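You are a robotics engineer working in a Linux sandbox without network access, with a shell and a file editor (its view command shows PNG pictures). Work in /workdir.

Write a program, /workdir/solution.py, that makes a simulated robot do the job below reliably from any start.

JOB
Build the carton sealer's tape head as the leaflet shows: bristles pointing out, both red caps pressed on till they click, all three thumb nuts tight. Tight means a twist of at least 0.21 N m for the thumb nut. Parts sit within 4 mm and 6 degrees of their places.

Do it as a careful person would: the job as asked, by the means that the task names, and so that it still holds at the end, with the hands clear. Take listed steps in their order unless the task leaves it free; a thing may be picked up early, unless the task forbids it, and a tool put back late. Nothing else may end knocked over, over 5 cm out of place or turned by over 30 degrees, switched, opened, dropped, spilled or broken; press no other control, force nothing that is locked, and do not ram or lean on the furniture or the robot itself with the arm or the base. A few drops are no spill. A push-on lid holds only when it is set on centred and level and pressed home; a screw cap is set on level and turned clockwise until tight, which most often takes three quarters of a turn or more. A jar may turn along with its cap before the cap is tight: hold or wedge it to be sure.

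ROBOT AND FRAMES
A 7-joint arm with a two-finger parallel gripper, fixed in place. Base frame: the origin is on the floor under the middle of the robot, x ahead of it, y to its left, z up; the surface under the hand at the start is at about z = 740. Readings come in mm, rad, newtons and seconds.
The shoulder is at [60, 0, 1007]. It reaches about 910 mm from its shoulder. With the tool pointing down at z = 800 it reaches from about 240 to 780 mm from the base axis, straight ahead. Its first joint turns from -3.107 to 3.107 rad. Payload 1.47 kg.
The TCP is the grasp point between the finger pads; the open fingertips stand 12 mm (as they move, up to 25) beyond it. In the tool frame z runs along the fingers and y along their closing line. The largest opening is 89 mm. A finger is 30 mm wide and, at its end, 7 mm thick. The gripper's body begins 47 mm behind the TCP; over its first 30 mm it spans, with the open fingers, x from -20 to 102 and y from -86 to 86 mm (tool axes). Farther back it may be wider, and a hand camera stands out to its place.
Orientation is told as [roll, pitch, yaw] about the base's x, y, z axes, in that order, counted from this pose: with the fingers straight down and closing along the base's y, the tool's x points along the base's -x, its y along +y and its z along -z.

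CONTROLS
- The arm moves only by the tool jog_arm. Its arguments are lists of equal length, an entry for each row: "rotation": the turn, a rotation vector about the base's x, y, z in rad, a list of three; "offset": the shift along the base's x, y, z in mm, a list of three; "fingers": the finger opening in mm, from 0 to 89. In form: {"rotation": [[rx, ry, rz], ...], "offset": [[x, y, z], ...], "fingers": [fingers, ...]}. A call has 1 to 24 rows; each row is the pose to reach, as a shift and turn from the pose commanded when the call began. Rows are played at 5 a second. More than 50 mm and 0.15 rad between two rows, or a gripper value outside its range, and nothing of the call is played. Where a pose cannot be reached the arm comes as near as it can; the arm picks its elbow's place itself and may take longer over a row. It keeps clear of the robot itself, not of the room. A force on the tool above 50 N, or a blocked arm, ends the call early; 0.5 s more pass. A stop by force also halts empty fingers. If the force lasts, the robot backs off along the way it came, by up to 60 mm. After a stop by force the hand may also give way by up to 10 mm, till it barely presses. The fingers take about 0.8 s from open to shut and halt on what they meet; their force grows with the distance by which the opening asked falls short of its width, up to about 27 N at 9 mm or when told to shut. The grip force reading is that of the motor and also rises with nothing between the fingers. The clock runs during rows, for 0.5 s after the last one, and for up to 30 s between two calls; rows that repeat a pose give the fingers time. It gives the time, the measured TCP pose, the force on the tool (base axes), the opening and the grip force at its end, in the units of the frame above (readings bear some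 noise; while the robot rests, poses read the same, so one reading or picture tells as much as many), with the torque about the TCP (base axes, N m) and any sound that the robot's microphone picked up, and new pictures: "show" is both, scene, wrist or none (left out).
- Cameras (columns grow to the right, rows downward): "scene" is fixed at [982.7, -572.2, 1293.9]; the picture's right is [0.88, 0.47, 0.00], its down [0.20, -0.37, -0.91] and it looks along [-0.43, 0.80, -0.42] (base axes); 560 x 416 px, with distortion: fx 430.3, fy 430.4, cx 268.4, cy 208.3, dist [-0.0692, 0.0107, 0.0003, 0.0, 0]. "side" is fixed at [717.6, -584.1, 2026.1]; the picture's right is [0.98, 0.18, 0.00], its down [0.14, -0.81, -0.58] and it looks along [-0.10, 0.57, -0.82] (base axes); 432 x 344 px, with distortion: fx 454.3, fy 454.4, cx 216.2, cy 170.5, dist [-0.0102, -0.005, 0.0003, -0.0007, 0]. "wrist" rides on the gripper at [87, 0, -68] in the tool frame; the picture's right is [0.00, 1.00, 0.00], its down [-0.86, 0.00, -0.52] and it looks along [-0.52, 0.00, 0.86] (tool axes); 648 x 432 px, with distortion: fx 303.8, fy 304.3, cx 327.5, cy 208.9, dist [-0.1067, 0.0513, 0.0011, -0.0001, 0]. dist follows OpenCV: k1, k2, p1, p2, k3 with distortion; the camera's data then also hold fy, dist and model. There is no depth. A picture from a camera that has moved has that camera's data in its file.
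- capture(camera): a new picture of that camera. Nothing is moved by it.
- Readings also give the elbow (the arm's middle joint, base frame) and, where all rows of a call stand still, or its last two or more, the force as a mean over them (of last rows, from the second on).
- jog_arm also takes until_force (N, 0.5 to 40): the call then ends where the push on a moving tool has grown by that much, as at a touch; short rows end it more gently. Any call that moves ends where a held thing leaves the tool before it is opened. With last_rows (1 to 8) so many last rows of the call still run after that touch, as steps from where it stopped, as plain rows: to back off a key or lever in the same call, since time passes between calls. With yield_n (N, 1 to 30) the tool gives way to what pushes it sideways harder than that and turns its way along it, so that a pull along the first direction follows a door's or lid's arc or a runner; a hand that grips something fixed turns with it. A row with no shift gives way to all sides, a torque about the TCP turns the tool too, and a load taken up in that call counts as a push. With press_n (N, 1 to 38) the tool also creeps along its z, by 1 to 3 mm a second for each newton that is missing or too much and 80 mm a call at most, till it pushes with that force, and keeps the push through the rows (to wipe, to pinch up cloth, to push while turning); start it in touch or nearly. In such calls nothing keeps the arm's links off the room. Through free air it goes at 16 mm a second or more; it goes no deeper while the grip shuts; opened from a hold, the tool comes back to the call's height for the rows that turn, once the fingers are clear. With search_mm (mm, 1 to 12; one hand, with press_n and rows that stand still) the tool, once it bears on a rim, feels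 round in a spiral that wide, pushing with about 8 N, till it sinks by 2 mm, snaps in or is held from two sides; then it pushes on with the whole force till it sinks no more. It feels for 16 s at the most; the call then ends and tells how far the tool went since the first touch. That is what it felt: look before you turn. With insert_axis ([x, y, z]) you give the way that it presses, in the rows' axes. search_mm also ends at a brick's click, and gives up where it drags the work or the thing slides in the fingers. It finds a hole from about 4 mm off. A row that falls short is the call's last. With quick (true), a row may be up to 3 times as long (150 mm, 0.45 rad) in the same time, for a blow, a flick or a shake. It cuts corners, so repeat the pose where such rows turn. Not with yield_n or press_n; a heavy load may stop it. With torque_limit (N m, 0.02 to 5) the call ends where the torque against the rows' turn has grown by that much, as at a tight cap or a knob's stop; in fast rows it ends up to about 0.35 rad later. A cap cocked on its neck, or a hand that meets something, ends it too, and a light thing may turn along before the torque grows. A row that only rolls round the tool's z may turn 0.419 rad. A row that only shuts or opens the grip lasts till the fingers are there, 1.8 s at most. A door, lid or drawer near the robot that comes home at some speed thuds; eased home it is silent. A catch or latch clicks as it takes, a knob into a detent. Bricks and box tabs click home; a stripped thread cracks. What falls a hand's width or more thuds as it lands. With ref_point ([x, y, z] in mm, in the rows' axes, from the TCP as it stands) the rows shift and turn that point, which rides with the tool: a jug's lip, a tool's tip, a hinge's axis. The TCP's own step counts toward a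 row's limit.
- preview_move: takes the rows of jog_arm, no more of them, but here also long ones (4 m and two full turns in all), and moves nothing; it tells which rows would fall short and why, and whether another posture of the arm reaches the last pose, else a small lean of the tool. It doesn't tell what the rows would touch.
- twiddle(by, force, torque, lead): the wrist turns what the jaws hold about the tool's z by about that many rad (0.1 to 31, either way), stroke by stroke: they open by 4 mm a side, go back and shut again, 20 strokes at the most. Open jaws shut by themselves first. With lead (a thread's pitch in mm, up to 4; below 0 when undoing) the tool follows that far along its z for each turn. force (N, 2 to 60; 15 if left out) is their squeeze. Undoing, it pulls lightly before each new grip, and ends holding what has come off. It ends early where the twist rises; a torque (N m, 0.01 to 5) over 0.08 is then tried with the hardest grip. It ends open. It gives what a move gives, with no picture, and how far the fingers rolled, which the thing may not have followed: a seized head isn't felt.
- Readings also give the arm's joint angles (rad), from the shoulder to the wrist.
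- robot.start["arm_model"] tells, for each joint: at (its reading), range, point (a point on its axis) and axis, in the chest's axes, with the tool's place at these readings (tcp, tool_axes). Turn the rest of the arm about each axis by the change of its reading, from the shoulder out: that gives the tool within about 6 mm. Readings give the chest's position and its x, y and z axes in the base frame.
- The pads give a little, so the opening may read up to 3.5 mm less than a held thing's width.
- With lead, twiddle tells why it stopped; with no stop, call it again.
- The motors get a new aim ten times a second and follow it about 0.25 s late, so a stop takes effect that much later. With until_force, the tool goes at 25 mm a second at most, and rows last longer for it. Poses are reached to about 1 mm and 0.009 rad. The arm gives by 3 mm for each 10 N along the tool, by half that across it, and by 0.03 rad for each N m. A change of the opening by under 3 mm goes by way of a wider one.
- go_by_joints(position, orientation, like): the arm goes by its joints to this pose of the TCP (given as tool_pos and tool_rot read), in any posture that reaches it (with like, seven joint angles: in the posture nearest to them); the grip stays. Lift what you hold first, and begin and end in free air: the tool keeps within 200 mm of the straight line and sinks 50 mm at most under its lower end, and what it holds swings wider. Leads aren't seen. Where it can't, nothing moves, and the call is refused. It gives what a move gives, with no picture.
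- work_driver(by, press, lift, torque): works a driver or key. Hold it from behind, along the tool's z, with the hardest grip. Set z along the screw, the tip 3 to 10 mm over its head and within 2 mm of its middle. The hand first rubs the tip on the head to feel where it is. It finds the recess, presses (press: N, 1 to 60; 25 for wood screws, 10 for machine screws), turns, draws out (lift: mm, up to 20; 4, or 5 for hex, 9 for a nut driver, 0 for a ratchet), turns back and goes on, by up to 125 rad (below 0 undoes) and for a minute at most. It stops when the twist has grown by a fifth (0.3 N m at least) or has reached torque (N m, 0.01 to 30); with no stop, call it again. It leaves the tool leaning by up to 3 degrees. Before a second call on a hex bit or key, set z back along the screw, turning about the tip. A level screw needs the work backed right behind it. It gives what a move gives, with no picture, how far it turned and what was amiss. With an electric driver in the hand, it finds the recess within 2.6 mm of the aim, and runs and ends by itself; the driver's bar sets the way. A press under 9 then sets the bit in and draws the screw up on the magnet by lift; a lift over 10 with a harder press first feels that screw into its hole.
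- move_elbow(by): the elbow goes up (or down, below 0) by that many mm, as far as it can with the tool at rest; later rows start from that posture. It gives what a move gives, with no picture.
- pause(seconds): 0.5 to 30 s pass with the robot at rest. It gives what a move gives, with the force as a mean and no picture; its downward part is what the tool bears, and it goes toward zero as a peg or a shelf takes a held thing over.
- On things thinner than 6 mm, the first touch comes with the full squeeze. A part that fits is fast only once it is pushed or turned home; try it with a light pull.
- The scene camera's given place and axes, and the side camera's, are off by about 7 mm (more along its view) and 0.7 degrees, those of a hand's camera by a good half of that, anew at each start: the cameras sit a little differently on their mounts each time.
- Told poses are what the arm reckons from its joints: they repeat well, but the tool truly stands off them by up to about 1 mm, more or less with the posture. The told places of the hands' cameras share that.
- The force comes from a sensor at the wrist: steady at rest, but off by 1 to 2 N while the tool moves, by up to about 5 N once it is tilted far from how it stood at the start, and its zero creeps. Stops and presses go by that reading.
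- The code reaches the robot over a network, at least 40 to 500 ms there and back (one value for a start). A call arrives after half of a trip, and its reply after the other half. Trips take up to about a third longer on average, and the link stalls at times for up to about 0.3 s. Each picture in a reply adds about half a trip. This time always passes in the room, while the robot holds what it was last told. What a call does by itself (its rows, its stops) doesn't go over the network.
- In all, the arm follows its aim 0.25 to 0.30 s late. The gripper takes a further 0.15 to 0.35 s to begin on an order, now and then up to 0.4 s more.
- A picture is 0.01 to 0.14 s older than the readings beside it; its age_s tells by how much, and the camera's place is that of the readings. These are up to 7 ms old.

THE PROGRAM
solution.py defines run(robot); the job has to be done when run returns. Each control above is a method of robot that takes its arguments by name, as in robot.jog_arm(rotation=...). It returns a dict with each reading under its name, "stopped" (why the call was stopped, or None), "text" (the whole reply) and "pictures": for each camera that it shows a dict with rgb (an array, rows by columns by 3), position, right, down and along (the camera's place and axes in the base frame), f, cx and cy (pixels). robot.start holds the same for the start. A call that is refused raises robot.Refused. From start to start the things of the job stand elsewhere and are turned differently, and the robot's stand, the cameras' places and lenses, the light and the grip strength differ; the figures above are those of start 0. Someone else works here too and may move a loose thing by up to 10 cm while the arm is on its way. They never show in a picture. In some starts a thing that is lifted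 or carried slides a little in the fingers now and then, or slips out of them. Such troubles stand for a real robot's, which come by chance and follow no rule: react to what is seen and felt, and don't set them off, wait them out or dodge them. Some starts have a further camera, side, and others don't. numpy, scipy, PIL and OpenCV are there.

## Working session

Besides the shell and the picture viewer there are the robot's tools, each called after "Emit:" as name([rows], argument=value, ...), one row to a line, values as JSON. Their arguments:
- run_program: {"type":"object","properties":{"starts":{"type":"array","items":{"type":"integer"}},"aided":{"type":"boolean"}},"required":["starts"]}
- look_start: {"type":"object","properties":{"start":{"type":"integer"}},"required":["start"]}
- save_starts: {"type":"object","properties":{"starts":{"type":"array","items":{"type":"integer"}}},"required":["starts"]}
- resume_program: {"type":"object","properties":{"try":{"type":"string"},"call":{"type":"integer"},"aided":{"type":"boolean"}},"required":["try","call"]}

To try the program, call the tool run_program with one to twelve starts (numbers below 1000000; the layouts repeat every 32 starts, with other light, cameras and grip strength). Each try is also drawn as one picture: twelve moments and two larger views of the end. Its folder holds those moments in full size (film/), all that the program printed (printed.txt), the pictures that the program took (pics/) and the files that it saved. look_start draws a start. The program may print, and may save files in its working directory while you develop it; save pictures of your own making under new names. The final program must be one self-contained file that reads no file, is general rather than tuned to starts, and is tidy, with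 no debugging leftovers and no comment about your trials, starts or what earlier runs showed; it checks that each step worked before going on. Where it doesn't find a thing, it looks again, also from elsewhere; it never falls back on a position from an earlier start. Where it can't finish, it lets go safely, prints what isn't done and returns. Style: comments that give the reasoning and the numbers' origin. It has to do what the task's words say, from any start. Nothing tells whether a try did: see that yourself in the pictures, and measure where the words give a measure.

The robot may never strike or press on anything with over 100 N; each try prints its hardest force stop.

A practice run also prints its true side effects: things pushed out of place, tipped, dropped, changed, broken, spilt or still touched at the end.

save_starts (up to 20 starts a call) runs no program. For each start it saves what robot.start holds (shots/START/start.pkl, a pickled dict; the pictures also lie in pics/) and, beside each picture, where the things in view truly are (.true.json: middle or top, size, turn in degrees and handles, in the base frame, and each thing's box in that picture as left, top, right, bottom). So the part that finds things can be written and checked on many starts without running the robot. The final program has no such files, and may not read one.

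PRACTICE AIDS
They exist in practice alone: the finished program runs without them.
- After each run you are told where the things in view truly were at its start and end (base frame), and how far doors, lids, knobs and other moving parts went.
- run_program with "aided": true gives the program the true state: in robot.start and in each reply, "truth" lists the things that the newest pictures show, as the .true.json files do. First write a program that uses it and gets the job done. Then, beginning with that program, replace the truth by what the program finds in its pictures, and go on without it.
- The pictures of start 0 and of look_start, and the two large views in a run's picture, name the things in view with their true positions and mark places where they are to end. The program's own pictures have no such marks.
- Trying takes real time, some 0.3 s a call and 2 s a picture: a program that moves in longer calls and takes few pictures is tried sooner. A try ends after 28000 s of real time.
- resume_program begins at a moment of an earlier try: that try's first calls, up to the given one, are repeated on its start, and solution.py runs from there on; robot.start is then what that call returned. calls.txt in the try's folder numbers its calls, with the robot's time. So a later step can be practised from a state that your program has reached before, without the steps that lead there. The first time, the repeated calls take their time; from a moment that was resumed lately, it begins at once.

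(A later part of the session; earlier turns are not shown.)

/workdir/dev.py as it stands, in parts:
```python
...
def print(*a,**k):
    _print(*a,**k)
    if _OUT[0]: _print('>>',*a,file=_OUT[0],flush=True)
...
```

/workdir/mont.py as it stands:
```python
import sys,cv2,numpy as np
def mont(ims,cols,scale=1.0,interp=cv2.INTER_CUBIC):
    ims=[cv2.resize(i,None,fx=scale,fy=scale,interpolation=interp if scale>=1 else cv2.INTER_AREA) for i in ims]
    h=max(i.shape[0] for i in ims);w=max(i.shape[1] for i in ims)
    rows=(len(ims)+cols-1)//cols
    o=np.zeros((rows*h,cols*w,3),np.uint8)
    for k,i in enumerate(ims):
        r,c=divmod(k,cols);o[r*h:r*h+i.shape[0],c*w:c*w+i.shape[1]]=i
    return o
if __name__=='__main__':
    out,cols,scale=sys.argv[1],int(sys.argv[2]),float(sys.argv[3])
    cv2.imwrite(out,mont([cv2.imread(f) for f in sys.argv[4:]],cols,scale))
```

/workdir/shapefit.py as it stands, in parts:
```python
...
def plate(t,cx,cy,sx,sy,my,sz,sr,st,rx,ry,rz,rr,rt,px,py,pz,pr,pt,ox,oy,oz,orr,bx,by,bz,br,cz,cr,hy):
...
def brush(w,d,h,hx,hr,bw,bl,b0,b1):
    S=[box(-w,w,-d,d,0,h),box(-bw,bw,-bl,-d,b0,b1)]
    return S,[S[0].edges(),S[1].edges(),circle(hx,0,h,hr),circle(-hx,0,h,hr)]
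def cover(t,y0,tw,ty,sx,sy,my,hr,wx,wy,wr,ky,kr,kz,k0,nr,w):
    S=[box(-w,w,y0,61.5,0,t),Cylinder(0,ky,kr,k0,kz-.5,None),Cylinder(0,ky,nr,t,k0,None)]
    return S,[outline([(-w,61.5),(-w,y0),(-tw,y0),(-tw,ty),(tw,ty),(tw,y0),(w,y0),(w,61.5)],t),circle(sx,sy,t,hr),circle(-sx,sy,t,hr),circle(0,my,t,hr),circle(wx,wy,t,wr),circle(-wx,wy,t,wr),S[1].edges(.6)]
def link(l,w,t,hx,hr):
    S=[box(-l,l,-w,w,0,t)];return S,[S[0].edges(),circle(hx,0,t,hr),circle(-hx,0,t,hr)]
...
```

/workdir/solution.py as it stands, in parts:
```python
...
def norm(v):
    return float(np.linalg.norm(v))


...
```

Emit:
run_program(starts=[81,82,84,85,86,88,89,91,92,93,95,140])

```text
start 81: the program ran to its end; ended at 1954 s after 476 calls; force stops 0; side effects: none; picture: runs/019_start81/film.png
truly, at the start (base frame, mm): tape head side plate middle [489.0, -70.0, 784.0], turned -170.0 degrees; black spacer middle [607.0, 132.0, 771.0], turned 28.0 degrees; black spacer middle [370.0, -362.0, 771.0], turned -14.0 degrees; black spacer middle [399.0, 222.0, 780.0], turned -55.0 degrees; white guide roller middle [357.0, -255.0, 767.0], turned 172.0 degrees; white guide roller middle [557.0, 113.0, 767.0], turned 27.0 degrees; knurled brass roller middle [311.0, -8.0, 767.0], turned -124.0 degrees; yellow swing arm middle [261.0, -327.0, 775.0], turned 82.0 degrees; orange rubber roller middle [597.0, 272.0, 765.0], turned 128.0 degrees; yellow swing arm middle [477.0, -218.0, 775.0], turned 16.0 degrees; orange rubber roller middle [595.0, 207.0, 765.0], turned -93.0 degrees; black link bar middle [297.0, -152.0, 759.0], turned -96.0 degrees; blue tape brush middle [283.0, -488.0, 770.0], turned 116.0 degrees; cover plate middle [526.0, -523.0, 772.0], turned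 113.0 degrees; red retaining cap middle [464.0, 298.0, 748.0], turned -40.0 degrees; red retaining cap middle [377.0, 313.0, 748.0], turned 24.0 degrees
truly, at the end (base frame, mm): tape head side plate middle [488.0, -70.0, 784.0], turned -171.0 degrees; black spacer middle [604.0, -96.0, 780.0], turned 73.0 degrees; black spacer middle [488.0, -66.0, 780.0], turned 172.0 degrees; black spacer middle [387.0, -132.0, 780.0], turned -77.0 degrees; white guide roller middle [424.0, -123.0, 782.0], turned -121.0 degrees; white guide roller middle [566.0, -99.0, 782.0], turned -12.0 degrees; knurled brass roller middle [495.0, -111.0, 782.0], turned 163.0 degrees; yellow swing arm middle [418.0, -54.0, 784.0], turned 133.0 degrees; orange rubber roller middle [571.0, 8.0, 782.0], turned 132.0 degrees; yellow swing arm middle [552.0, -33.0, 784.0], turned 64.0 degrees; orange rubber roller middle [387.0, -22.0, 782.0], turned 125.0 degrees; black link bar middle [483.0, -36.0, 760.0], turned 9.0 degrees; blue tape brush middle [478.0, -9.0, 779.0], turned -170.0 degrees; cover plate middle [488.0, -70.0, 827.0], turned -171.0 degrees; red retaining cap middle [571.0, 8.0, 816.0], turned -61.0 degrees; red retaining cap middle [387.0, -22.0, 816.0], turned 27.0 degrees
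tape brush: stopped in row 16: the held thing left the tool; the commanded pose is now the measured one
tape brush: it slipped out of the fingers
orange roller: it slipped out of the fingers
red cap: stopped in row 14: the held thing left the tool; the commanded pose is now the measured one
black spacer: stopped in row 8: the held thing left the tool; the commanded pose is now the measured one
black spacer: stopped in row 12: the held thing left the tool; the commanded pose is now the measured one
black spacer: none is in sight
thumb nut: stands up to 0.32 N m
thumb nut: stands up to 0.37 N m
thumb nut: stands up to 0.36 N m
The tape head is built: each part was seen on its seat, the caps are pressed on, the nuts are tight.

start 82: the program ran to its end; ended at 1906 s after 492 calls; force stops 0; side effects: none; picture: runs/019_start82/film.png
truly, at the start (base frame, mm): tape head side plate middle [591.0, -27.0, 784.0], turned -89.0 degrees; black spacer middle [775.0, 268.0, 771.0], turned -180.0 degrees; black spacer middle [598.0, 277.0, 771.0], turned 137.0 degrees; black spacer middle [465.0, 266.0, 780.0], turned 35.0 degrees; white guide roller middle [601.0, 226.0, 767.0], turned -117.0 degrees; white guide roller middle [298.0, 155.0, 767.0], turned -122.0 degrees; knurled brass roller middle [292.0, 22.0, 767.0], turned 122.0 degrees; yellow swing arm middle [383.0, -288.0, 775.0], turned 91.0 degrees; orange rubber roller middle [367.0, 318.0, 765.0], turned -59.0 degrees; yellow swing arm middle [585.0, -219.0, 775.0], turned 177.0 degrees; orange rubber roller middle [383.0, 83.0, 774.0], turned -56.0 degrees; black link bar middle [320.0, -149.0, 759.0], turned -98.0 degrees; blue tape brush middle [525.0, -298.0, 770.0], turned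 141.0 degrees; cover plate middle [717.0, -397.0, 770.0], turned 3.0 degrees; red retaining cap middle [598.0, 392.0, 748.0], turned 73.0 degrees; red retaining cap middle [687.0, 173.0, 748.0], turned 49.0 degrees
truly, at the end (base frame, mm): tape head side plate middle [591.0, -27.0, 784.0], turned -89.0 degrees; black spacer middle [637.0, -136.0, 780.0], turned 63.0 degrees; black spacer middle [588.0, -27.0, 780.0], turned 64.0 degrees; black spacer middle [634.0, 84.0, 780.0], turned 55.0 degrees; white guide roller middle [632.0, 46.0, 782.0], turned -120.0 degrees; white guide roller middle [634.0, -98.0, 782.0], turned 106.0 degrees; knurled brass roller middle [632.0, -26.0, 782.0], turned 131.0 degrees; yellow swing arm middle [566.0, -95.0, 784.0], turned -144.0 degrees; orange rubber roller middle [530.0, -122.0, 782.0], turned -29.0 degrees; yellow swing arm middle [565.0, 41.0, 784.0], turned 145.0 degrees; orange rubber roller middle [528.0, 67.0, 782.0], turned -168.0 degrees; black link bar middle [558.0, -27.0, 760.0], turned -90.0 degrees; blue tape brush middle [530.0, -28.0, 779.0], turned -90.0 degrees; cover plate middle [592.0, -26.0, 827.0], turned -89.0 degrees; red retaining cap middle [530.0, -122.0, 816.0], turned -67.0 degrees; red retaining cap middle [528.0, 67.0, 816.0], turned 72.0 degrees
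black spacer: it slipped out of the fingers
black spacer: stopped in row 13: the held thing left the tool; the commanded pose is now the measured one
black spacer: stopped in row 13: the held thing left the tool; the commanded pose is now the measured one
black spacer: none is in sight
black spacer: stopped in row 14: the held thing left the tool; the commanded pose is now the measured one
thumb nut: stands up to 0.33 N m
thumb nut: stands up to 0.26 N m
thumb nut: stands up to 0.25 N m
The tape head is built: each part was seen on its seat, the caps are pressed on, the nuts are tight.

start 84: the program ran to its end; ended at 1374 s after 360 calls; force stops 0; side effects: none; picture: runs/019_start84/film.png
truly, at the start (base frame, mm): tape head side plate middle [483.0, 13.0, 784.0], turned 174.0 degrees; black spacer middle [280.0, 403.0, 771.0], turned -9.0 degrees; black spacer middle [279.0, 163.0, 771.0], turned -162.0 degrees; black spacer middle [544.0, 341.0, 771.0], turned 107.0 degrees; white guide roller middle [458.0, 447.0, 767.0], turned 28.0 degrees; white guide roller middle [603.0, 271.0, 767.0], turned 88.0 degrees; knurled brass roller middle [553.0, 249.0, 767.0], turned -60.0 degrees; yellow swing arm middle [492.0, -171.0, 775.0], turned 12.0 degrees; orange rubber roller middle [525.0, 165.0, 765.0], turned -151.0 degrees; yellow swing arm middle [373.0, -216.0, 775.0], turned -92.0 degrees; orange rubber roller middle [408.0, 196.0, 774.0], turned 148.0 degrees; black link bar middle [292.0, -5.0, 759.0], turned -68.0 degrees; blue tape brush middle [305.0, -436.0, 770.0], turned -5.0 degrees; cover plate middle [583.0, -448.0, 772.0], turned 93.0 degrees; red retaining cap middle [620.0, 432.0, 748.0], turned -102.0 degrees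; red retaining cap middle [307.0, 454.0, 748.0], turned -51.0 degrees
truly, at the end (base frame, mm): tape head side plate middle [483.0, 12.0, 784.0], turned 174.0 degrees; black spacer middle [483.0, 16.0, 780.0], turned -52.0 degrees; black spacer middle [589.0, -43.0, 780.0], turned -128.0 degrees; black spacer middle [370.0, -22.0, 780.0], turned 69.0 degrees; white guide roller middle [407.0, -22.0, 782.0], turned 5.0 degrees; white guide roller middle [551.0, -36.0, 782.0], turned 57.0 degrees; knurled brass roller middle [479.0, -29.0, 782.0], turned 162.0 degrees; yellow swing arm middle [553.0, 32.0, 784.0], turned 50.0 degrees; orange rubber roller middle [582.0, 67.0, 782.0], turned 166.0 degrees; yellow swing arm middle [418.0, 45.0, 784.0], turned 120.0 degrees; orange rubber roller middle [396.0, 84.0, 782.0], turned 72.0 degrees; black link bar middle [486.0, 46.0, 760.0], turned -5.0 degrees; blue tape brush middle [489.0, 73.0, 779.0], turned 174.0 degrees; cover plate middle [483.0, 12.0, 827.0], turned 175.0 degrees; red retaining cap middle [395.0, 84.0, 816.0], turned 69.0 degrees; red retaining cap middle [583.0, 67.0, 816.0], turned -90.0 degrees
thumb nut: the fingers shut to 0 mm, not 29
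thumb nut: stands up to 0.31 N m
thumb nut: stands up to 0.38 N m
thumb nut: stands up to 0.31 N m
The tape head is built: each part was seen on its seat, the caps are pressed on, the nuts are tight.

start 85: the program ran to its end; ended at 1412 s after 351 calls; force stops 0; side effects: none; picture: runs/019_start85/film.png
truly, at the start (base frame, mm): tape head side plate middle [524.0, -150.0, 784.0], turned -90.0 degrees; black spacer middle [428.0, 74.0, 780.0], turned -53.0 degrees; black spacer middle [609.0, 222.0, 771.0], turned 159.0 degrees; black spacer middle [329.0, 104.0, 771.0], turned -86.0 degrees; white guide roller middle [386.0, 358.0, 767.0], turned 141.0 degrees; white guide roller middle [508.0, 342.0, 767.0], turned -99.0 degrees; knurled brass roller middle [426.0, -34.0, 767.0], turned 29.0 degrees; yellow swing arm middle [408.0, -375.0, 775.0], turned -28.0 degrees; orange rubber roller middle [353.0, -148.0, 765.0], turned -150.0 degrees; yellow swing arm middle [646.0, -202.0, 775.0], turned 71.0 degrees; orange rubber roller middle [405.0, -88.0, 765.0], turned 180.0 degrees; black link bar middle [421.0, -236.0, 759.0], turned -90.0 degrees; blue tape brush middle [403.0, -530.0, 770.0], turned 82.0 degrees; cover plate middle [598.0, -450.0, 772.0], turned -101.0 degrees; red retaining cap middle [587.0, 105.0, 748.0], turned 131.0 degrees; red retaining cap middle [676.0, 41.0, 748.0], turned 77.0 degrees
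truly, at the end (base frame, mm): tape head side plate middle [523.0, -150.0, 784.0], turned -90.0 degrees; black spacer middle [568.0, -40.0, 780.0], turned -67.0 degrees; black spacer middle [568.0, -260.0, 780.0], turned 3.0 degrees; black spacer middle [520.0, -149.0, 780.0], turned -142.0 degrees; white guide roller middle [565.0, -222.0, 782.0], turned -9.0 degrees; white guide roller middle [565.0, -78.0, 782.0], turned -84.0 degrees; knurled brass roller middle [565.0, -150.0, 782.0], turned -105.0 degrees; yellow swing arm middle [497.0, -218.0, 784.0], turned -145.0 degrees; orange rubber roller middle [460.0, -244.0, 782.0], turned -71.0 degrees; yellow swing arm middle [498.0, -81.0, 784.0], turned 144.0 degrees; orange rubber roller middle [461.0, -55.0, 782.0], turned 112.0 degrees; black link bar middle [490.0, -149.0, 760.0], turned -90.0 degrees; blue tape brush middle [462.0, -150.0, 779.0], turned -91.0 degrees; cover plate middle [524.0, -150.0, 827.0], turned -90.0 degrees; red retaining cap middle [460.0, -244.0, 816.0], turned 104.0 degrees; red retaining cap middle [461.0, -55.0, 816.0], turned -9.0 degrees
thumb nut: stands up to 0.37 N m
thumb nut: stands up to 0.36 N m
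thumb nut: stands up to 0.33 N m
The tape head is built: each part was seen on its seat, the caps are pressed on, the nuts are tight.

start 86: the program ran to its end; ended at 1310 s after 350 calls; force stops 0; side effects: none; picture: runs/019_start86/film.png
truly, at the start (base frame, mm): tape head side plate middle [553.0, 19.0, 784.0], turned -84.0 degrees; black spacer middle [581.0, 443.0, 771.0], turned 162.0 degrees; black spacer middle [334.0, 332.0, 771.0], turned 81.0 degrees; black spacer middle [426.0, 464.0, 771.0], turned 15.0 degrees; white guide roller middle [631.0, 467.0, 767.0], turned 0.0 degrees; white guide roller middle [397.0, 281.0, 776.0], turned -163.0 degrees; knurled brass roller middle [570.0, 308.0, 767.0], turned 92.0 degrees; yellow swing arm middle [342.0, -158.0, 775.0], turned 67.0 degrees; orange rubber roller middle [518.0, 515.0, 765.0], turned 0.0 degrees; yellow swing arm middle [425.0, -189.0, 775.0], turned 97.0 degrees; orange rubber roller middle [586.0, 376.0, 765.0], turned -28.0 degrees; black link bar middle [352.0, -1.0, 759.0], turned -94.0 degrees; blue tape brush middle [393.0, -329.0, 770.0], turned -70.0 degrees; cover plate middle [524.0, -296.0, 772.0], turned -91.0 degrees; red retaining cap middle [600.0, 206.0, 748.0], turned 78.0 degrees; red retaining cap middle [676.0, 329.0, 748.0], turned -138.0 degrees
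truly, at the end (base frame, mm): tape head side plate middle [553.0, 19.0, 784.0], turned -84.0 degrees; black spacer middle [608.0, -86.0, 780.0], turned -7.0 degrees; black spacer middle [586.0, 133.0, 780.0], turned 135.0 degrees; black spacer middle [549.0, 18.0, 780.0], turned -22.0 degrees; white guide roller middle [602.0, -48.0, 782.0], turned -106.0 degrees; white guide roller middle [587.0, 95.0, 782.0], turned -148.0 degrees; knurled brass roller middle [594.0, 24.0, 782.0], turned 123.0 degrees; yellow swing arm middle [533.0, -51.0, 784.0], turned -139.0 degrees; orange rubber roller middle [499.0, -80.0, 782.0], turned 46.0 degrees; yellow swing arm middle [520.0, 84.0, 784.0], turned 151.0 degrees; orange rubber roller middle [481.0, 106.0, 782.0], turned -109.0 degrees; black link bar middle [520.0, 16.0, 760.0], turned -85.0 degrees; blue tape brush middle [492.0, 13.0, 779.0], turned -85.0 degrees; cover plate middle [553.0, 19.0, 827.0], turned -85.0 degrees; red retaining cap middle [481.0, 106.0, 816.0], turned -4.0 degrees; red retaining cap middle [500.0, -81.0, 816.0], turned -102.0 degrees
thumb nut: stands up to 0.41 N m
thumb nut: stands up to 0.33 N m
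thumb nut: stands up to 0.26 N m
The tape head is built: each part was seen on its seat, the caps are pressed on, the nuts are tight.

start 88: the program ran to its end; ended at 1327 s after 340 calls; force stops 0; side effects: none; picture: runs/019_start88/film.png
truly, at the start (base frame, mm): tape head side plate middle [514.0, -70.0, 784.0], turned -87.0 degrees; black spacer middle [581.0, 126.0, 771.0], turned 125.0 degrees; black spacer middle [652.0, 309.0, 771.0], turned -39.0 degrees; black spacer middle [563.0, 283.0, 771.0], turned 42.0 degrees; white guide roller middle [311.0, 100.0, 767.0], turned 177.0 degrees; white guide roller middle [345.0, -30.0, 767.0], turned 48.0 degrees; knurled brass roller middle [641.0, 209.0, 767.0], turned 45.0 degrees; yellow swing arm middle [334.0, -424.0, 775.0], turned 169.0 degrees; orange rubber roller middle [721.0, 172.0, 765.0], turned -96.0 degrees; yellow swing arm middle [397.0, -257.0, 775.0], turned 91.0 degrees; orange rubber roller middle [310.0, 171.0, 765.0], turned 9.0 degrees; black link bar middle [335.0, -151.0, 759.0], turned -94.0 degrees; blue tape brush middle [537.0, -587.0, 770.0], turned -136.0 degrees; cover plate middle [537.0, -436.0, 772.0], turned -2.0 degrees; red retaining cap middle [587.0, 366.0, 748.0], turned -61.0 degrees; red retaining cap middle [617.0, -25.0, 748.0], turned -34.0 degrees
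truly, at the end (base frame, mm): tape head side plate middle [514.0, -70.0, 784.0], turned -87.0 degrees; black spacer middle [552.0, 43.0, 780.0], turned 161.0 degrees; black spacer middle [510.0, -70.0, 780.0], turned -59.0 degrees; black spacer middle [564.0, -177.0, 780.0], turned -111.0 degrees; white guide roller middle [559.0, -139.0, 782.0], turned 50.0 degrees; white guide roller middle [551.0, 4.0, 782.0], turned 100.0 degrees; knurled brass roller middle [555.0, -67.0, 782.0], turned 63.0 degrees; yellow swing arm middle [491.0, -139.0, 784.0], turned -141.0 degrees; orange rubber roller middle [456.0, -167.0, 782.0], turned -43.0 degrees; yellow swing arm middle [484.0, -3.0, 784.0], turned 147.0 degrees; orange rubber roller middle [447.0, 22.0, 782.0], turned -67.0 degrees; black link bar middle [481.0, -71.0, 760.0], turned -87.0 degrees; blue tape brush middle [452.0, -73.0, 779.0], turned -86.0 degrees; cover plate middle [513.0, -70.0, 827.0], turned -87.0 degrees; red retaining cap middle [456.0, -167.0, 816.0], turned -133.0 degrees; red retaining cap middle [446.0, 22.0, 816.0], turned -88.0 degrees
thumb nut: stands up to 0.33 N m
thumb nut: stands up to 0.34 N m
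thumb nut: stands up to 0.39 N m
The tape head is built: each part was seen on its seat, the caps are pressed on, the nuts are tight.

start 89: the program ran to its end; ended at 1572 s after 380 calls; force stops 0; side effects: none; picture: runs/019_start89/film.png
truly, at the start (base frame, mm): tape head side plate middle [447.0, 360.0, 784.0], turned -44.0 degrees; black spacer middle [24.0, 635.0, 771.0], turned 83.0 degrees; black spacer middle [153.0, 361.0, 771.0], turned 146.0 degrees; black spacer middle [84.0, 398.0, 771.0], turned -98.0 degrees; white guide roller middle [498.0, 452.0, 767.0], turned -141.0 degrees; white guide roller middle [-23.0, 600.0, 767.0], turned -13.0 degrees; knurled brass roller middle [468.0, 500.0, 767.0], turned 23.0 degrees; yellow swing arm middle [451.0, 82.0, 775.0], turned -108.0 degrees; orange rubber roller middle [395.0, 572.0, 765.0], turned 54.0 degrees; yellow swing arm middle [572.0, 107.0, 775.0], turned -53.0 degrees; orange rubber roller middle [289.0, 768.0, 765.0], turned -123.0 degrees; black link bar middle [362.0, 252.0, 759.0], turned -38.0 degrees; blue tape brush middle [626.0, 2.0, 770.0], turned 83.0 degrees; cover plate middle [739.0, 119.0, 768.0], turned -59.0 degrees; red retaining cap middle [23.0, 476.0, 748.0], turned 77.0 degrees; red retaining cap middle [121.0, 675.0, 748.0], turned -65.0 degrees
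truly, at the end (base frame, mm): tape head side plate middle [447.0, 359.0, 784.0], turned -44.0 degrees; black spacer middle [444.0, 357.0, 780.0], turned 47.0 degrees; black spacer middle [400.0, 468.0, 780.0], turned -174.0 degrees; black spacer middle [557.0, 314.0, 780.0], turned 86.0 degrees; white guide roller middle [425.0, 439.0, 782.0], turned -136.0 degrees; white guide roller middle [528.0, 339.0, 782.0], turned -89.0 degrees; knurled brass roller middle [476.0, 389.0, 782.0], turned 59.0 degrees; yellow swing arm middle [380.0, 388.0, 784.0], turned -169.0 degrees; orange rubber roller middle [336.0, 380.0, 782.0], turned 2.0 degrees; yellow swing arm middle [478.0, 293.0, 784.0], turned -99.0 degrees; orange rubber roller middle [471.0, 249.0, 782.0], turned -90.0 degrees; black link bar middle [424.0, 336.0, 760.0], turned 136.0 degrees; blue tape brush middle [405.0, 316.0, 779.0], turned -44.0 degrees; cover plate middle [448.0, 360.0, 827.0], turned -44.0 degrees; red retaining cap middle [336.0, 380.0, 816.0], turned -9.0 degrees; red retaining cap middle [471.0, 249.0, 816.0], turned -119.0 degrees
cover plate: it is not on its seat
thumb nut: stands up to 0.26 N m
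thumb nut: stands up to 0.29 N m
thumb nut: stands up to 0.25 N m
The tape head is built: each part was seen on its seat, the caps are pressed on, the nuts are tight.

start 91: the program ran to its end; ended at 1322 s after 352 calls; force stops 0; side effects: none; picture: runs/019_start91/film.png
truly, at the start (base frame, mm): tape head side plate middle [483.0, 3.0, 784.0], turned -83.0 degrees; black spacer middle [379.0, 149.0, 771.0], turned 136.0 degrees; black spacer middle [655.0, 13.0, 771.0], turned 170.0 degrees; black spacer middle [280.0, 165.0, 771.0], turned 172.0 degrees; white guide roller middle [602.0, 139.0, 767.0], turned 122.0 degrees; white guide roller middle [254.0, 314.0, 767.0], turned 132.0 degrees; knurled brass roller middle [339.0, 504.0, 767.0], turned -85.0 degrees; yellow swing arm middle [302.0, -80.0, 775.0], turned -172.0 degrees; orange rubber roller middle [596.0, 487.0, 765.0], turned -31.0 degrees; yellow swing arm middle [422.0, -448.0, 775.0], turned -159.0 degrees; orange rubber roller middle [725.0, 353.0, 765.0], turned -107.0 degrees; black link bar middle [320.0, 53.0, 759.0], turned -73.0 degrees; blue tape brush middle [382.0, -289.0, 770.0], turned -52.0 degrees; cover plate middle [629.0, -306.0, 770.0], turned -62.0 degrees; red retaining cap middle [248.0, 427.0, 748.0], turned 105.0 degrees; red retaining cap middle [268.0, 230.0, 748.0], turned -103.0 degrees
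truly, at the end (base frame, mm): tape head side plate middle [484.0, 3.0, 784.0], turned -83.0 degrees; black spacer middle [540.0, -100.0, 780.0], turned -23.0 degrees; black spacer middle [515.0, 118.0, 780.0], turned -177.0 degrees; black spacer middle [480.0, 3.0, 780.0], turned 121.0 degrees; white guide roller middle [516.0, 80.0, 782.0], turned 133.0 degrees; white guide roller middle [533.0, -63.0, 782.0], turned -9.0 degrees; knurled brass roller middle [525.0, 8.0, 782.0], turned -85.0 degrees; yellow swing arm middle [449.0, 68.0, 784.0], turned 151.0 degrees; orange rubber roller middle [432.0, -97.0, 782.0], turned -57.0 degrees; yellow swing arm middle [465.0, -67.0, 784.0], turned -138.0 degrees; orange rubber roller middle [410.0, 90.0, 782.0], turned -136.0 degrees; black link bar middle [450.0, 0.0, 760.0], turned -83.0 degrees; blue tape brush middle [423.0, -4.0, 779.0], turned -82.0 degrees; cover plate middle [484.0, 3.0, 827.0], turned -83.0 degrees; red retaining cap middle [432.0, -98.0, 816.0], turned 54.0 degrees; red retaining cap middle [410.0, 90.0, 816.0], turned -166.0 degrees
link bar: it slipped out of the fingers
thumb nut: stands up to 0.38 N m
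thumb nut: stands up to 0.40 N m
thumb nut: stands up to 0.28 N m
The tape head is built: each part was seen on its seat, the caps are pressed on, the nuts are tight.

start 92: the program ran to its end; ended at 1478 s after 356 calls; force stops 0; side effects: none; picture: runs/019_start92/film.png
truly, at the start (base frame, mm): tape head side plate middle [474.0, 0.0, 784.0], turned -90.0 degrees; black spacer middle [404.0, 357.0, 780.0], turned -33.0 degrees; black spacer middle [475.0, -158.0, 771.0], turned -158.0 degrees; black spacer middle [594.0, 232.0, 771.0], turned -16.0 degrees; white guide roller middle [570.0, 465.0, 767.0], turned 152.0 degrees; white guide roller middle [357.0, 139.0, 767.0], turned 40.0 degrees; knurled brass roller middle [304.0, 116.0, 767.0], turned -15.0 degrees; yellow swing arm middle [426.0, -237.0, 775.0], turned 6.0 degrees; orange rubber roller middle [480.0, 189.0, 765.0], turned -91.0 degrees; yellow swing arm middle [280.0, -189.0, 775.0], turned 116.0 degrees; orange rubber roller middle [259.0, 260.0, 765.0], turned 50.0 degrees; black link bar middle [314.0, -19.0, 759.0], turned -72.0 degrees; blue tape brush middle [339.0, -337.0, 770.0], turned -138.0 degrees; cover plate middle [536.0, -472.0, 764.0], turned 32.0 degrees; red retaining cap middle [497.0, 486.0, 748.0], turned -13.0 degrees; red retaining cap middle [281.0, 358.0, 748.0], turned -163.0 degrees
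truly, at the end (base frame, mm): tape head side plate middle [473.0, 0.0, 784.0], turned -90.0 degrees; black spacer middle [470.0, 1.0, 780.0], turned -79.0 degrees; black spacer middle [518.0, 111.0, 780.0], turned -91.0 degrees; black spacer middle [518.0, -109.0, 780.0], turned -173.0 degrees; white guide roller middle [515.0, -71.0, 782.0], turned 11.0 degrees; white guide roller middle [515.0, 72.0, 782.0], turned 99.0 degrees; knurled brass roller middle [514.0, 0.0, 782.0], turned 5.0 degrees; yellow swing arm middle [447.0, 69.0, 784.0], turned 145.0 degrees; orange rubber roller middle [410.0, 95.0, 782.0], turned -130.0 degrees; yellow swing arm middle [448.0, -68.0, 784.0], turned -144.0 degrees; orange rubber roller middle [411.0, -94.0, 782.0], turned 74.0 degrees; black link bar middle [440.0, 1.0, 760.0], turned -90.0 degrees; blue tape brush middle [412.0, 0.0, 779.0], turned -89.0 degrees; cover plate middle [473.0, 1.0, 827.0], turned -90.0 degrees; red retaining cap middle [411.0, -94.0, 816.0], turned -61.0 degrees; red retaining cap middle [410.0, 94.0, 816.0], turned -147.0 degrees
thumb nut: stands up to 0.31 N m
thumb nut: stands up to 0.25 N m
thumb nut: stands up to 0.30 N m
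The tape head is built: each part was seen on its seat, the caps are pressed on, the nuts are tight.

start 93: the program ran to its end; ended at 1360 s after 343 calls; force stops 0; side effects: none; picture: runs/019_start93/film.png
truly, at the start (base frame, mm): tape head side plate middle [551.0, -48.0, 784.0], turned -66.0 degrees; black spacer middle [466.0, 206.0, 780.0], turned -128.0 degrees; black spacer middle [379.0, 355.0, 780.0], turned 106.0 degrees; black spacer middle [782.0, 262.0, 771.0], turned 167.0 degrees; white guide roller middle [609.0, 302.0, 767.0], turned 40.0 degrees; white guide roller middle [723.0, 360.0, 767.0], turned 28.0 degrees; knurled brass roller middle [356.0, 124.0, 767.0], turned -81.0 degrees; yellow swing arm middle [342.0, -224.0, 775.0], turned -128.0 degrees; orange rubber roller middle [453.0, 520.0, 765.0], turned 128.0 degrees; yellow swing arm middle [472.0, -276.0, 775.0], turned -99.0 degrees; orange rubber roller middle [629.0, 468.0, 765.0], turned -65.0 degrees; black link bar middle [330.0, 7.0, 759.0], turned -82.0 degrees; blue tape brush middle [380.0, -431.0, 770.0], turned -125.0 degrees; cover plate middle [645.0, -385.0, 772.0], turned 130.0 degrees; red retaining cap middle [510.0, 438.0, 748.0], turned -155.0 degrees; red retaining cap middle [589.0, 185.0, 748.0], turned -39.0 degrees
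truly, at the end (base frame, mm): tape head side plate middle [551.0, -48.0, 784.0], turned -66.0 degrees; black spacer middle [548.0, 70.0, 780.0], turned 154.0 degrees; black spacer middle [548.0, -49.0, 780.0], turned 67.0 degrees; black spacer middle [636.0, -131.0, 780.0], turned 134.0 degrees; white guide roller middle [561.0, 34.0, 782.0], turned 31.0 degrees; white guide roller middle [618.0, -98.0, 782.0], turned -40.0 degrees; knurled brass roller middle [589.0, -32.0, 782.0], turned -48.0 degrees; yellow swing arm middle [554.0, -121.0, 784.0], turned -121.0 degrees; orange rubber roller middle [531.0, -160.0, 782.0], turned 146.0 degrees; yellow swing arm middle [500.0, 4.0, 784.0], turned 168.0 degrees; orange rubber roller middle [456.0, 13.0, 782.0], turned -148.0 degrees; black link bar middle [521.0, -62.0, 760.0], turned 113.0 degrees; blue tape brush middle [495.0, -73.0, 779.0], turned -66.0 degrees; cover plate middle [551.0, -48.0, 827.0], turned -66.0 degrees; red retaining cap middle [531.0, -160.0, 816.0], turned -174.0 degrees; red retaining cap middle [456.0, 13.0, 816.0], turned -161.0 degrees
thumb nut: stands up to 0.39 N m
thumb nut: stands up to 0.30 N m
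thumb nut: stands up to 0.28 N m
The tape head is built: each part was seen on its seat, the caps are pressed on, the nuts are tight.

start 95: the program ran to its end; ended at 1568 s after 401 calls; force stops 0; side effects: none; picture: runs/019_start95/film.png
truly, at the start (base frame, mm): tape head side plate middle [484.0, -118.0, 784.0], turned -87.0 degrees; black spacer middle [629.0, 208.0, 771.0], turned 171.0 degrees; black spacer middle [506.0, 203.0, 771.0], turned -102.0 degrees; black spacer middle [643.0, 99.0, 771.0], turned -99.0 degrees; white guide roller middle [490.0, 307.0, 767.0], turned -1.0 degrees; white guide roller middle [340.0, 249.0, 776.0], turned 164.0 degrees; knurled brass roller middle [516.0, 97.0, 767.0], turned -111.0 degrees; yellow swing arm middle [367.0, -115.0, 775.0], turned -94.0 degrees; orange rubber roller middle [268.0, 81.0, 765.0], turned -180.0 degrees; yellow swing arm middle [413.0, -421.0, 775.0], turned -102.0 degrees; orange rubber roller middle [414.0, 368.0, 765.0], turned -115.0 degrees; black link bar middle [283.0, -93.0, 759.0], turned -82.0 degrees; blue tape brush middle [258.0, -406.0, 770.0], turned 99.0 degrees; cover plate middle [583.0, -441.0, 772.0], turned -89.0 degrees; red retaining cap middle [413.0, 423.0, 748.0], turned -73.0 degrees; red retaining cap middle [683.0, 148.0, 748.0], turned -28.0 degrees
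truly, at the end (base frame, mm): tape head side plate middle [484.0, -118.0, 784.0], turned -87.0 degrees; black spacer middle [481.0, -118.0, 780.0], turned -105.0 degrees; black spacer middle [533.0, -226.0, 780.0], turned 102.0 degrees; black spacer middle [523.0, -6.0, 780.0], turned -64.0 degrees; white guide roller middle [529.0, -188.0, 782.0], turned -157.0 degrees; white guide roller middle [522.0, -45.0, 782.0], turned 147.0 degrees; knurled brass roller middle [526.0, -116.0, 782.0], turned -148.0 degrees; yellow swing arm middle [455.0, -51.0, 784.0], turned 147.0 degrees; orange rubber roller middle [417.0, -27.0, 782.0], turned 109.0 degrees; yellow swing arm middle [460.0, -187.0, 784.0], turned -143.0 degrees; orange rubber roller middle [425.0, -214.0, 782.0], turned -102.0 degrees; black link bar middle [450.0, -119.0, 760.0], turned -88.0 degrees; blue tape brush middle [423.0, -121.0, 779.0], turned -88.0 degrees; cover plate middle [485.0, -118.0, 827.0], turned -87.0 degrees; red retaining cap middle [424.0, -214.0, 816.0], turned 117.0 degrees; red retaining cap middle [417.0, -27.0, 816.0], turned -77.0 degrees
brass roller: stopped in row 8: the held thing left the tool; the commanded pose is now the measured one
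brass roller: stopped in row 13: the held thing left the tool; the commanded pose is now the measured one
thumb nut: stands up to 0.31 N m
thumb nut: stands up to 0.29 N m
thumb nut: stands up to 0.26 N m
The tape head is built: each part was seen on its seat, the caps are pressed on, the nuts are tight.

start 140: the program ran to its end; ended at 1346 s after 369 calls; force stops 0; side effects: none; picture: runs/019_start140/film.png
truly, at the start (base frame, mm): tape head side plate middle [573.0, 343.0, 784.0], turned 45.0 degrees; black spacer middle [434.0, 649.0, 771.0], turned 35.0 degrees; black spacer middle [437.0, 461.0, 771.0], turned -37.0 degrees; black spacer middle [255.0, 472.0, 780.0], turned -132.0 degrees; white guide roller middle [486.0, 478.0, 767.0], turned 130.0 degrees; white guide roller middle [367.0, 563.0, 767.0], turned -64.0 degrees; knurled brass roller middle [452.0, 137.0, 767.0], turned 102.0 degrees; yellow swing arm middle [548.0, 63.0, 775.0], turned -58.0 degrees; orange rubber roller middle [184.0, 687.0, 765.0], turned 117.0 degrees; yellow swing arm middle [687.0, 319.0, 775.0], turned -137.0 degrees; orange rubber roller middle [301.0, 727.0, 765.0], turned -75.0 degrees; black link bar middle [357.0, 254.0, 759.0], turned -44.0 degrees; blue tape brush middle [645.0, 189.0, 770.0], turned -30.0 degrees; cover plate middle [803.0, 59.0, 756.0], turned 9.0 degrees; red retaining cap middle [90.0, 483.0, 748.0], turned 37.0 degrees; red retaining cap middle [541.0, 459.0, 748.0], turned -89.0 degrees
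truly, at the end (base frame, mm): tape head side plate middle [573.0, 343.0, 784.0], turned 45.0 degrees; black spacer middle [575.0, 340.0, 780.0], turned -21.0 degrees; black spacer middle [463.0, 296.0, 780.0], turned -7.0 degrees; black spacer middle [619.0, 452.0, 780.0], turned -130.0 degrees; white guide roller middle [493.0, 321.0, 782.0], turned 119.0 degrees; white guide roller middle [594.0, 423.0, 782.0], turned -42.0 degrees; knurled brass roller middle [543.0, 372.0, 782.0], turned 15.0 degrees; yellow swing arm middle [639.0, 373.0, 784.0], turned -9.0 degrees; orange rubber roller middle [684.0, 366.0, 782.0], turned -15.0 degrees; yellow swing arm middle [544.0, 276.0, 784.0], turned -79.0 degrees; orange rubber roller middle [552.0, 232.0, 782.0], turned -31.0 degrees; black link bar middle [596.0, 320.0, 760.0], turned 45.0 degrees; blue tape brush middle [616.0, 300.0, 779.0], turned 45.0 degrees; cover plate middle [573.0, 343.0, 827.0], turned 45.0 degrees; red retaining cap middle [684.0, 366.0, 816.0], turned 26.0 degrees; red retaining cap middle [552.0, 232.0, 816.0], turned -18.0 degrees
orange roller: the fingers shut to 0 mm, not 36
thumb nut: stands up to 0.38 N m
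thumb nut: stands up to 0.37 N m
thumb nut: stands up to 0.44 N m
The tape head is built: each part was seen on its seat, the caps are pressed on, the nuts are tight.
```

```bash
cd /workdir; cp solution.py runs/019_solution.py
export OMP_NUM_THREADS=1 OPENBLAS_NUM_THREADS=1; cat > /tmp/chk.py <<'E'
import numpy as np
# plate(x,y,yaw); spacers x3; white x2; brass; orange x2; caps x2; link(x,y,yaw); brush(x,y,yaw); cover(x,y,yaw); arm yaws
R={81:[(488,-70,-171),[(604,-96),(488,-66),(387,-132)],[(424,-123),(566,-99)],[(495,-111)],[(571,8),(387,-22)],[(571,8),(387,-22)],(483,-36,9),(478,-9,-170),(488,-70,-171),(133,64)],
82:[(591,-27,-89),[(637,-136),(588,-27),(634,84)],[(632,46),(634,-98)],[(632,-26)],[(530,-122),(528,67)],[(530,-122),(528,67)],(558,-27,-90),(530,-28,-90),(592,-26,-89),(-144,145)],
84:[(483,12,174),[(483,16),(589,-43),(370,-22)],[(407,-22),(551,-36)],[(479,-29)],[(582,67),(396,84)],[(395,84),(583,67)],(486,46,-5),(489,73,174),(483,12,175),(50,120)],
85:[(523,-150,-90),[(568,-40),(568,-260),(520,-149)],[(565,-222),(565,-78)],[(565,-150)],[(460,-244),(461,-55)],[(460,-244),(461,-55)],(490,-149,-90),(462,-150,-91),(524,-150,-90),(-145,144)],
86:[(553,19,-84),[(608,-86),(586,133),(549,18)],[(602,-48),(587,95)],[(594,24)],[(499,-80),(481,106)],[(481,106),(500,-81)],(520,16,-85),(492,13,-85),(553,19,-85),(-139,151)],
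88:[(514,-70,-87),[(552,43),(510,-70),(564,-177)],[(559,-139),(551,4)],[(555,-67)],[(456,-167),(447,22)],[(456,-167),(446,22)],(481,-71,-87),(452,-73,-86),(513,-70,-87),(-141,147)],
89:[(447,359,-44),[(444,357),(400,468),(557,314)],[(425,439),(528,339)],[(476,389)],[(336,380),(471,249)],[(336,380),(471,249)],(424,336,136),(405,316,-44),(448,360,-44),(-169,-99)],
91:[(484,3,-83),[(540,-100),(515,118),(480,3)],[(516,80),(533,-63)],[(525,8)],[(432,-97),(410,90)],[(432,-98),(410,90)],(450,0,-83),(423,-4,-82),(484,3,-83),(151,-138)],
92:[(473,0,-90),[(470,1),(518,111),(518,-109)],[(515,-71),(515,72)],[(514,0)],[(410,95),(411,-94)],[(411,-94),(410,94)],(440,1,-90),(412,0,-89),(473,1,-90),(145,-144)],
93:[(551,-48,-66),[(548,70),(548,-49),(636,-131)],[(561,34),(618,-98)],[(589,-32)],[(531,-160),(456,13)],[(531,-160),(456,13)],(521,-62,113),(495,-73,-66),(551,-48,-66),(-121,168)],
95:[(484,-118,-87),[(481,-118),(533,-226),(523,-6)],[(529,-188),(522,-45)],[(526,-116)],[(417,-27),(425,-214)],[(424,-214),(417,-27)],(450,-119,-88),(423,-121,-88),(485,-118,-87),(147,-143)],
140:[(573,343,45),[(575,340),(463,296),(619,452)],[(493,321),(594,423)],[(543,372)],[(684,366),(552,232)],[(684,366),(552,232)],(596,320,45),(616,300,45),(573,343,45),(-9,-79)]}
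ax=(42+90*np.sin(np.radians(35)),10.5-90*np.cos(np.radians(35)))
W=[[(-110,44.5),(110,44.5),(0,-3.5)],[(-72,41.5),(72,41.5)],[(0,41.5)],[ax,(-ax[0],ax[1])],[ax,(-ax[0],ax[1])]]
wrap=lambda a,p=360:(a+p/2)%p-p/2
for s,r in R.items():
    x,y,a=r[0];c,n=np.cos(np.radians(a)),np.sin(np.radians(a));loc=lambda p:np.array([c*(p[0]-x)+n*(p[1]-y),-n*(p[0]-x)+c*(p[1]-y)])
    e=[min(np.linalg.norm(loc(p)-w) for p in got) for got,want in zip(r[1:6],W) for w in want]
    e+=[np.linalg.norm(loc(r[6])-(0,-33.8)),np.linalg.norm(loc(r[7])-(0,-61.5)),np.linalg.norm(loc(r[8]))]
    t=[wrap(r[6][2]-a,180),wrap(r[7][2]-a),wrap(r[8][2]-a)]+[min(abs(wrap(q-a-w)) for q in r[9]) for w in (-125,-55)]
    print(s,'worst mm %.1f'%max(e),'worst deg',max(map(abs,t)))
E
python3 /tmp/chk.py
cat > /tmp/m.py <<'E'
import sys; sys.path.insert(0,'/workdir')
import glob,os,cv2
from mont import mont
O=[]
for d in sorted(glob.glob('/workdir/runs/019_start*')):
    F=sorted(glob.glob(d+'/pics/*_wrist.png'),key=lambda f:int(os.path.basename(f).split('_')[0]))
    im=cv2.resize(cv2.imread(F[-1]),None,fx=.7,fy=.7,interpolation=cv2.INTER_AREA);O.append(cv2.putText(im,d.split('start')[-1],(5,20),0,.7,(0,255,255),2))
cv2.imwrite('/tmp/a.png',mont(O,4))
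E
python3 /tmp/m.py; ls runs/019_start81/film
```

```text
81 worst mm 1.4 worst deg 1.0
82 worst mm 2.4 worst deg 1.0
84 worst mm 2.0 worst deg 1.0
85 worst mm 1.8 worst deg 1.0
86 worst mm 1.2 worst deg 1.0
88 worst mm 2.1 worst deg 1.0
89 worst mm 1.5 worst deg 0.0
91 worst mm 1.8 worst deg 1.0
92 worst mm 1.4 worst deg 1.0
93 worst mm 1.5 worst deg 1.0
95 worst mm 1.9 worst deg 1.0
140 worst mm 1.5 worst deg 1.0
00_0s.png
01_36s.png
02_118s.png
03_174s.png
04_249s.png
05_450s.png
06_582s.png
07_813s.png
08_1149s.png
09_1532s.png
10_1735s.png
11_1954s.png
```

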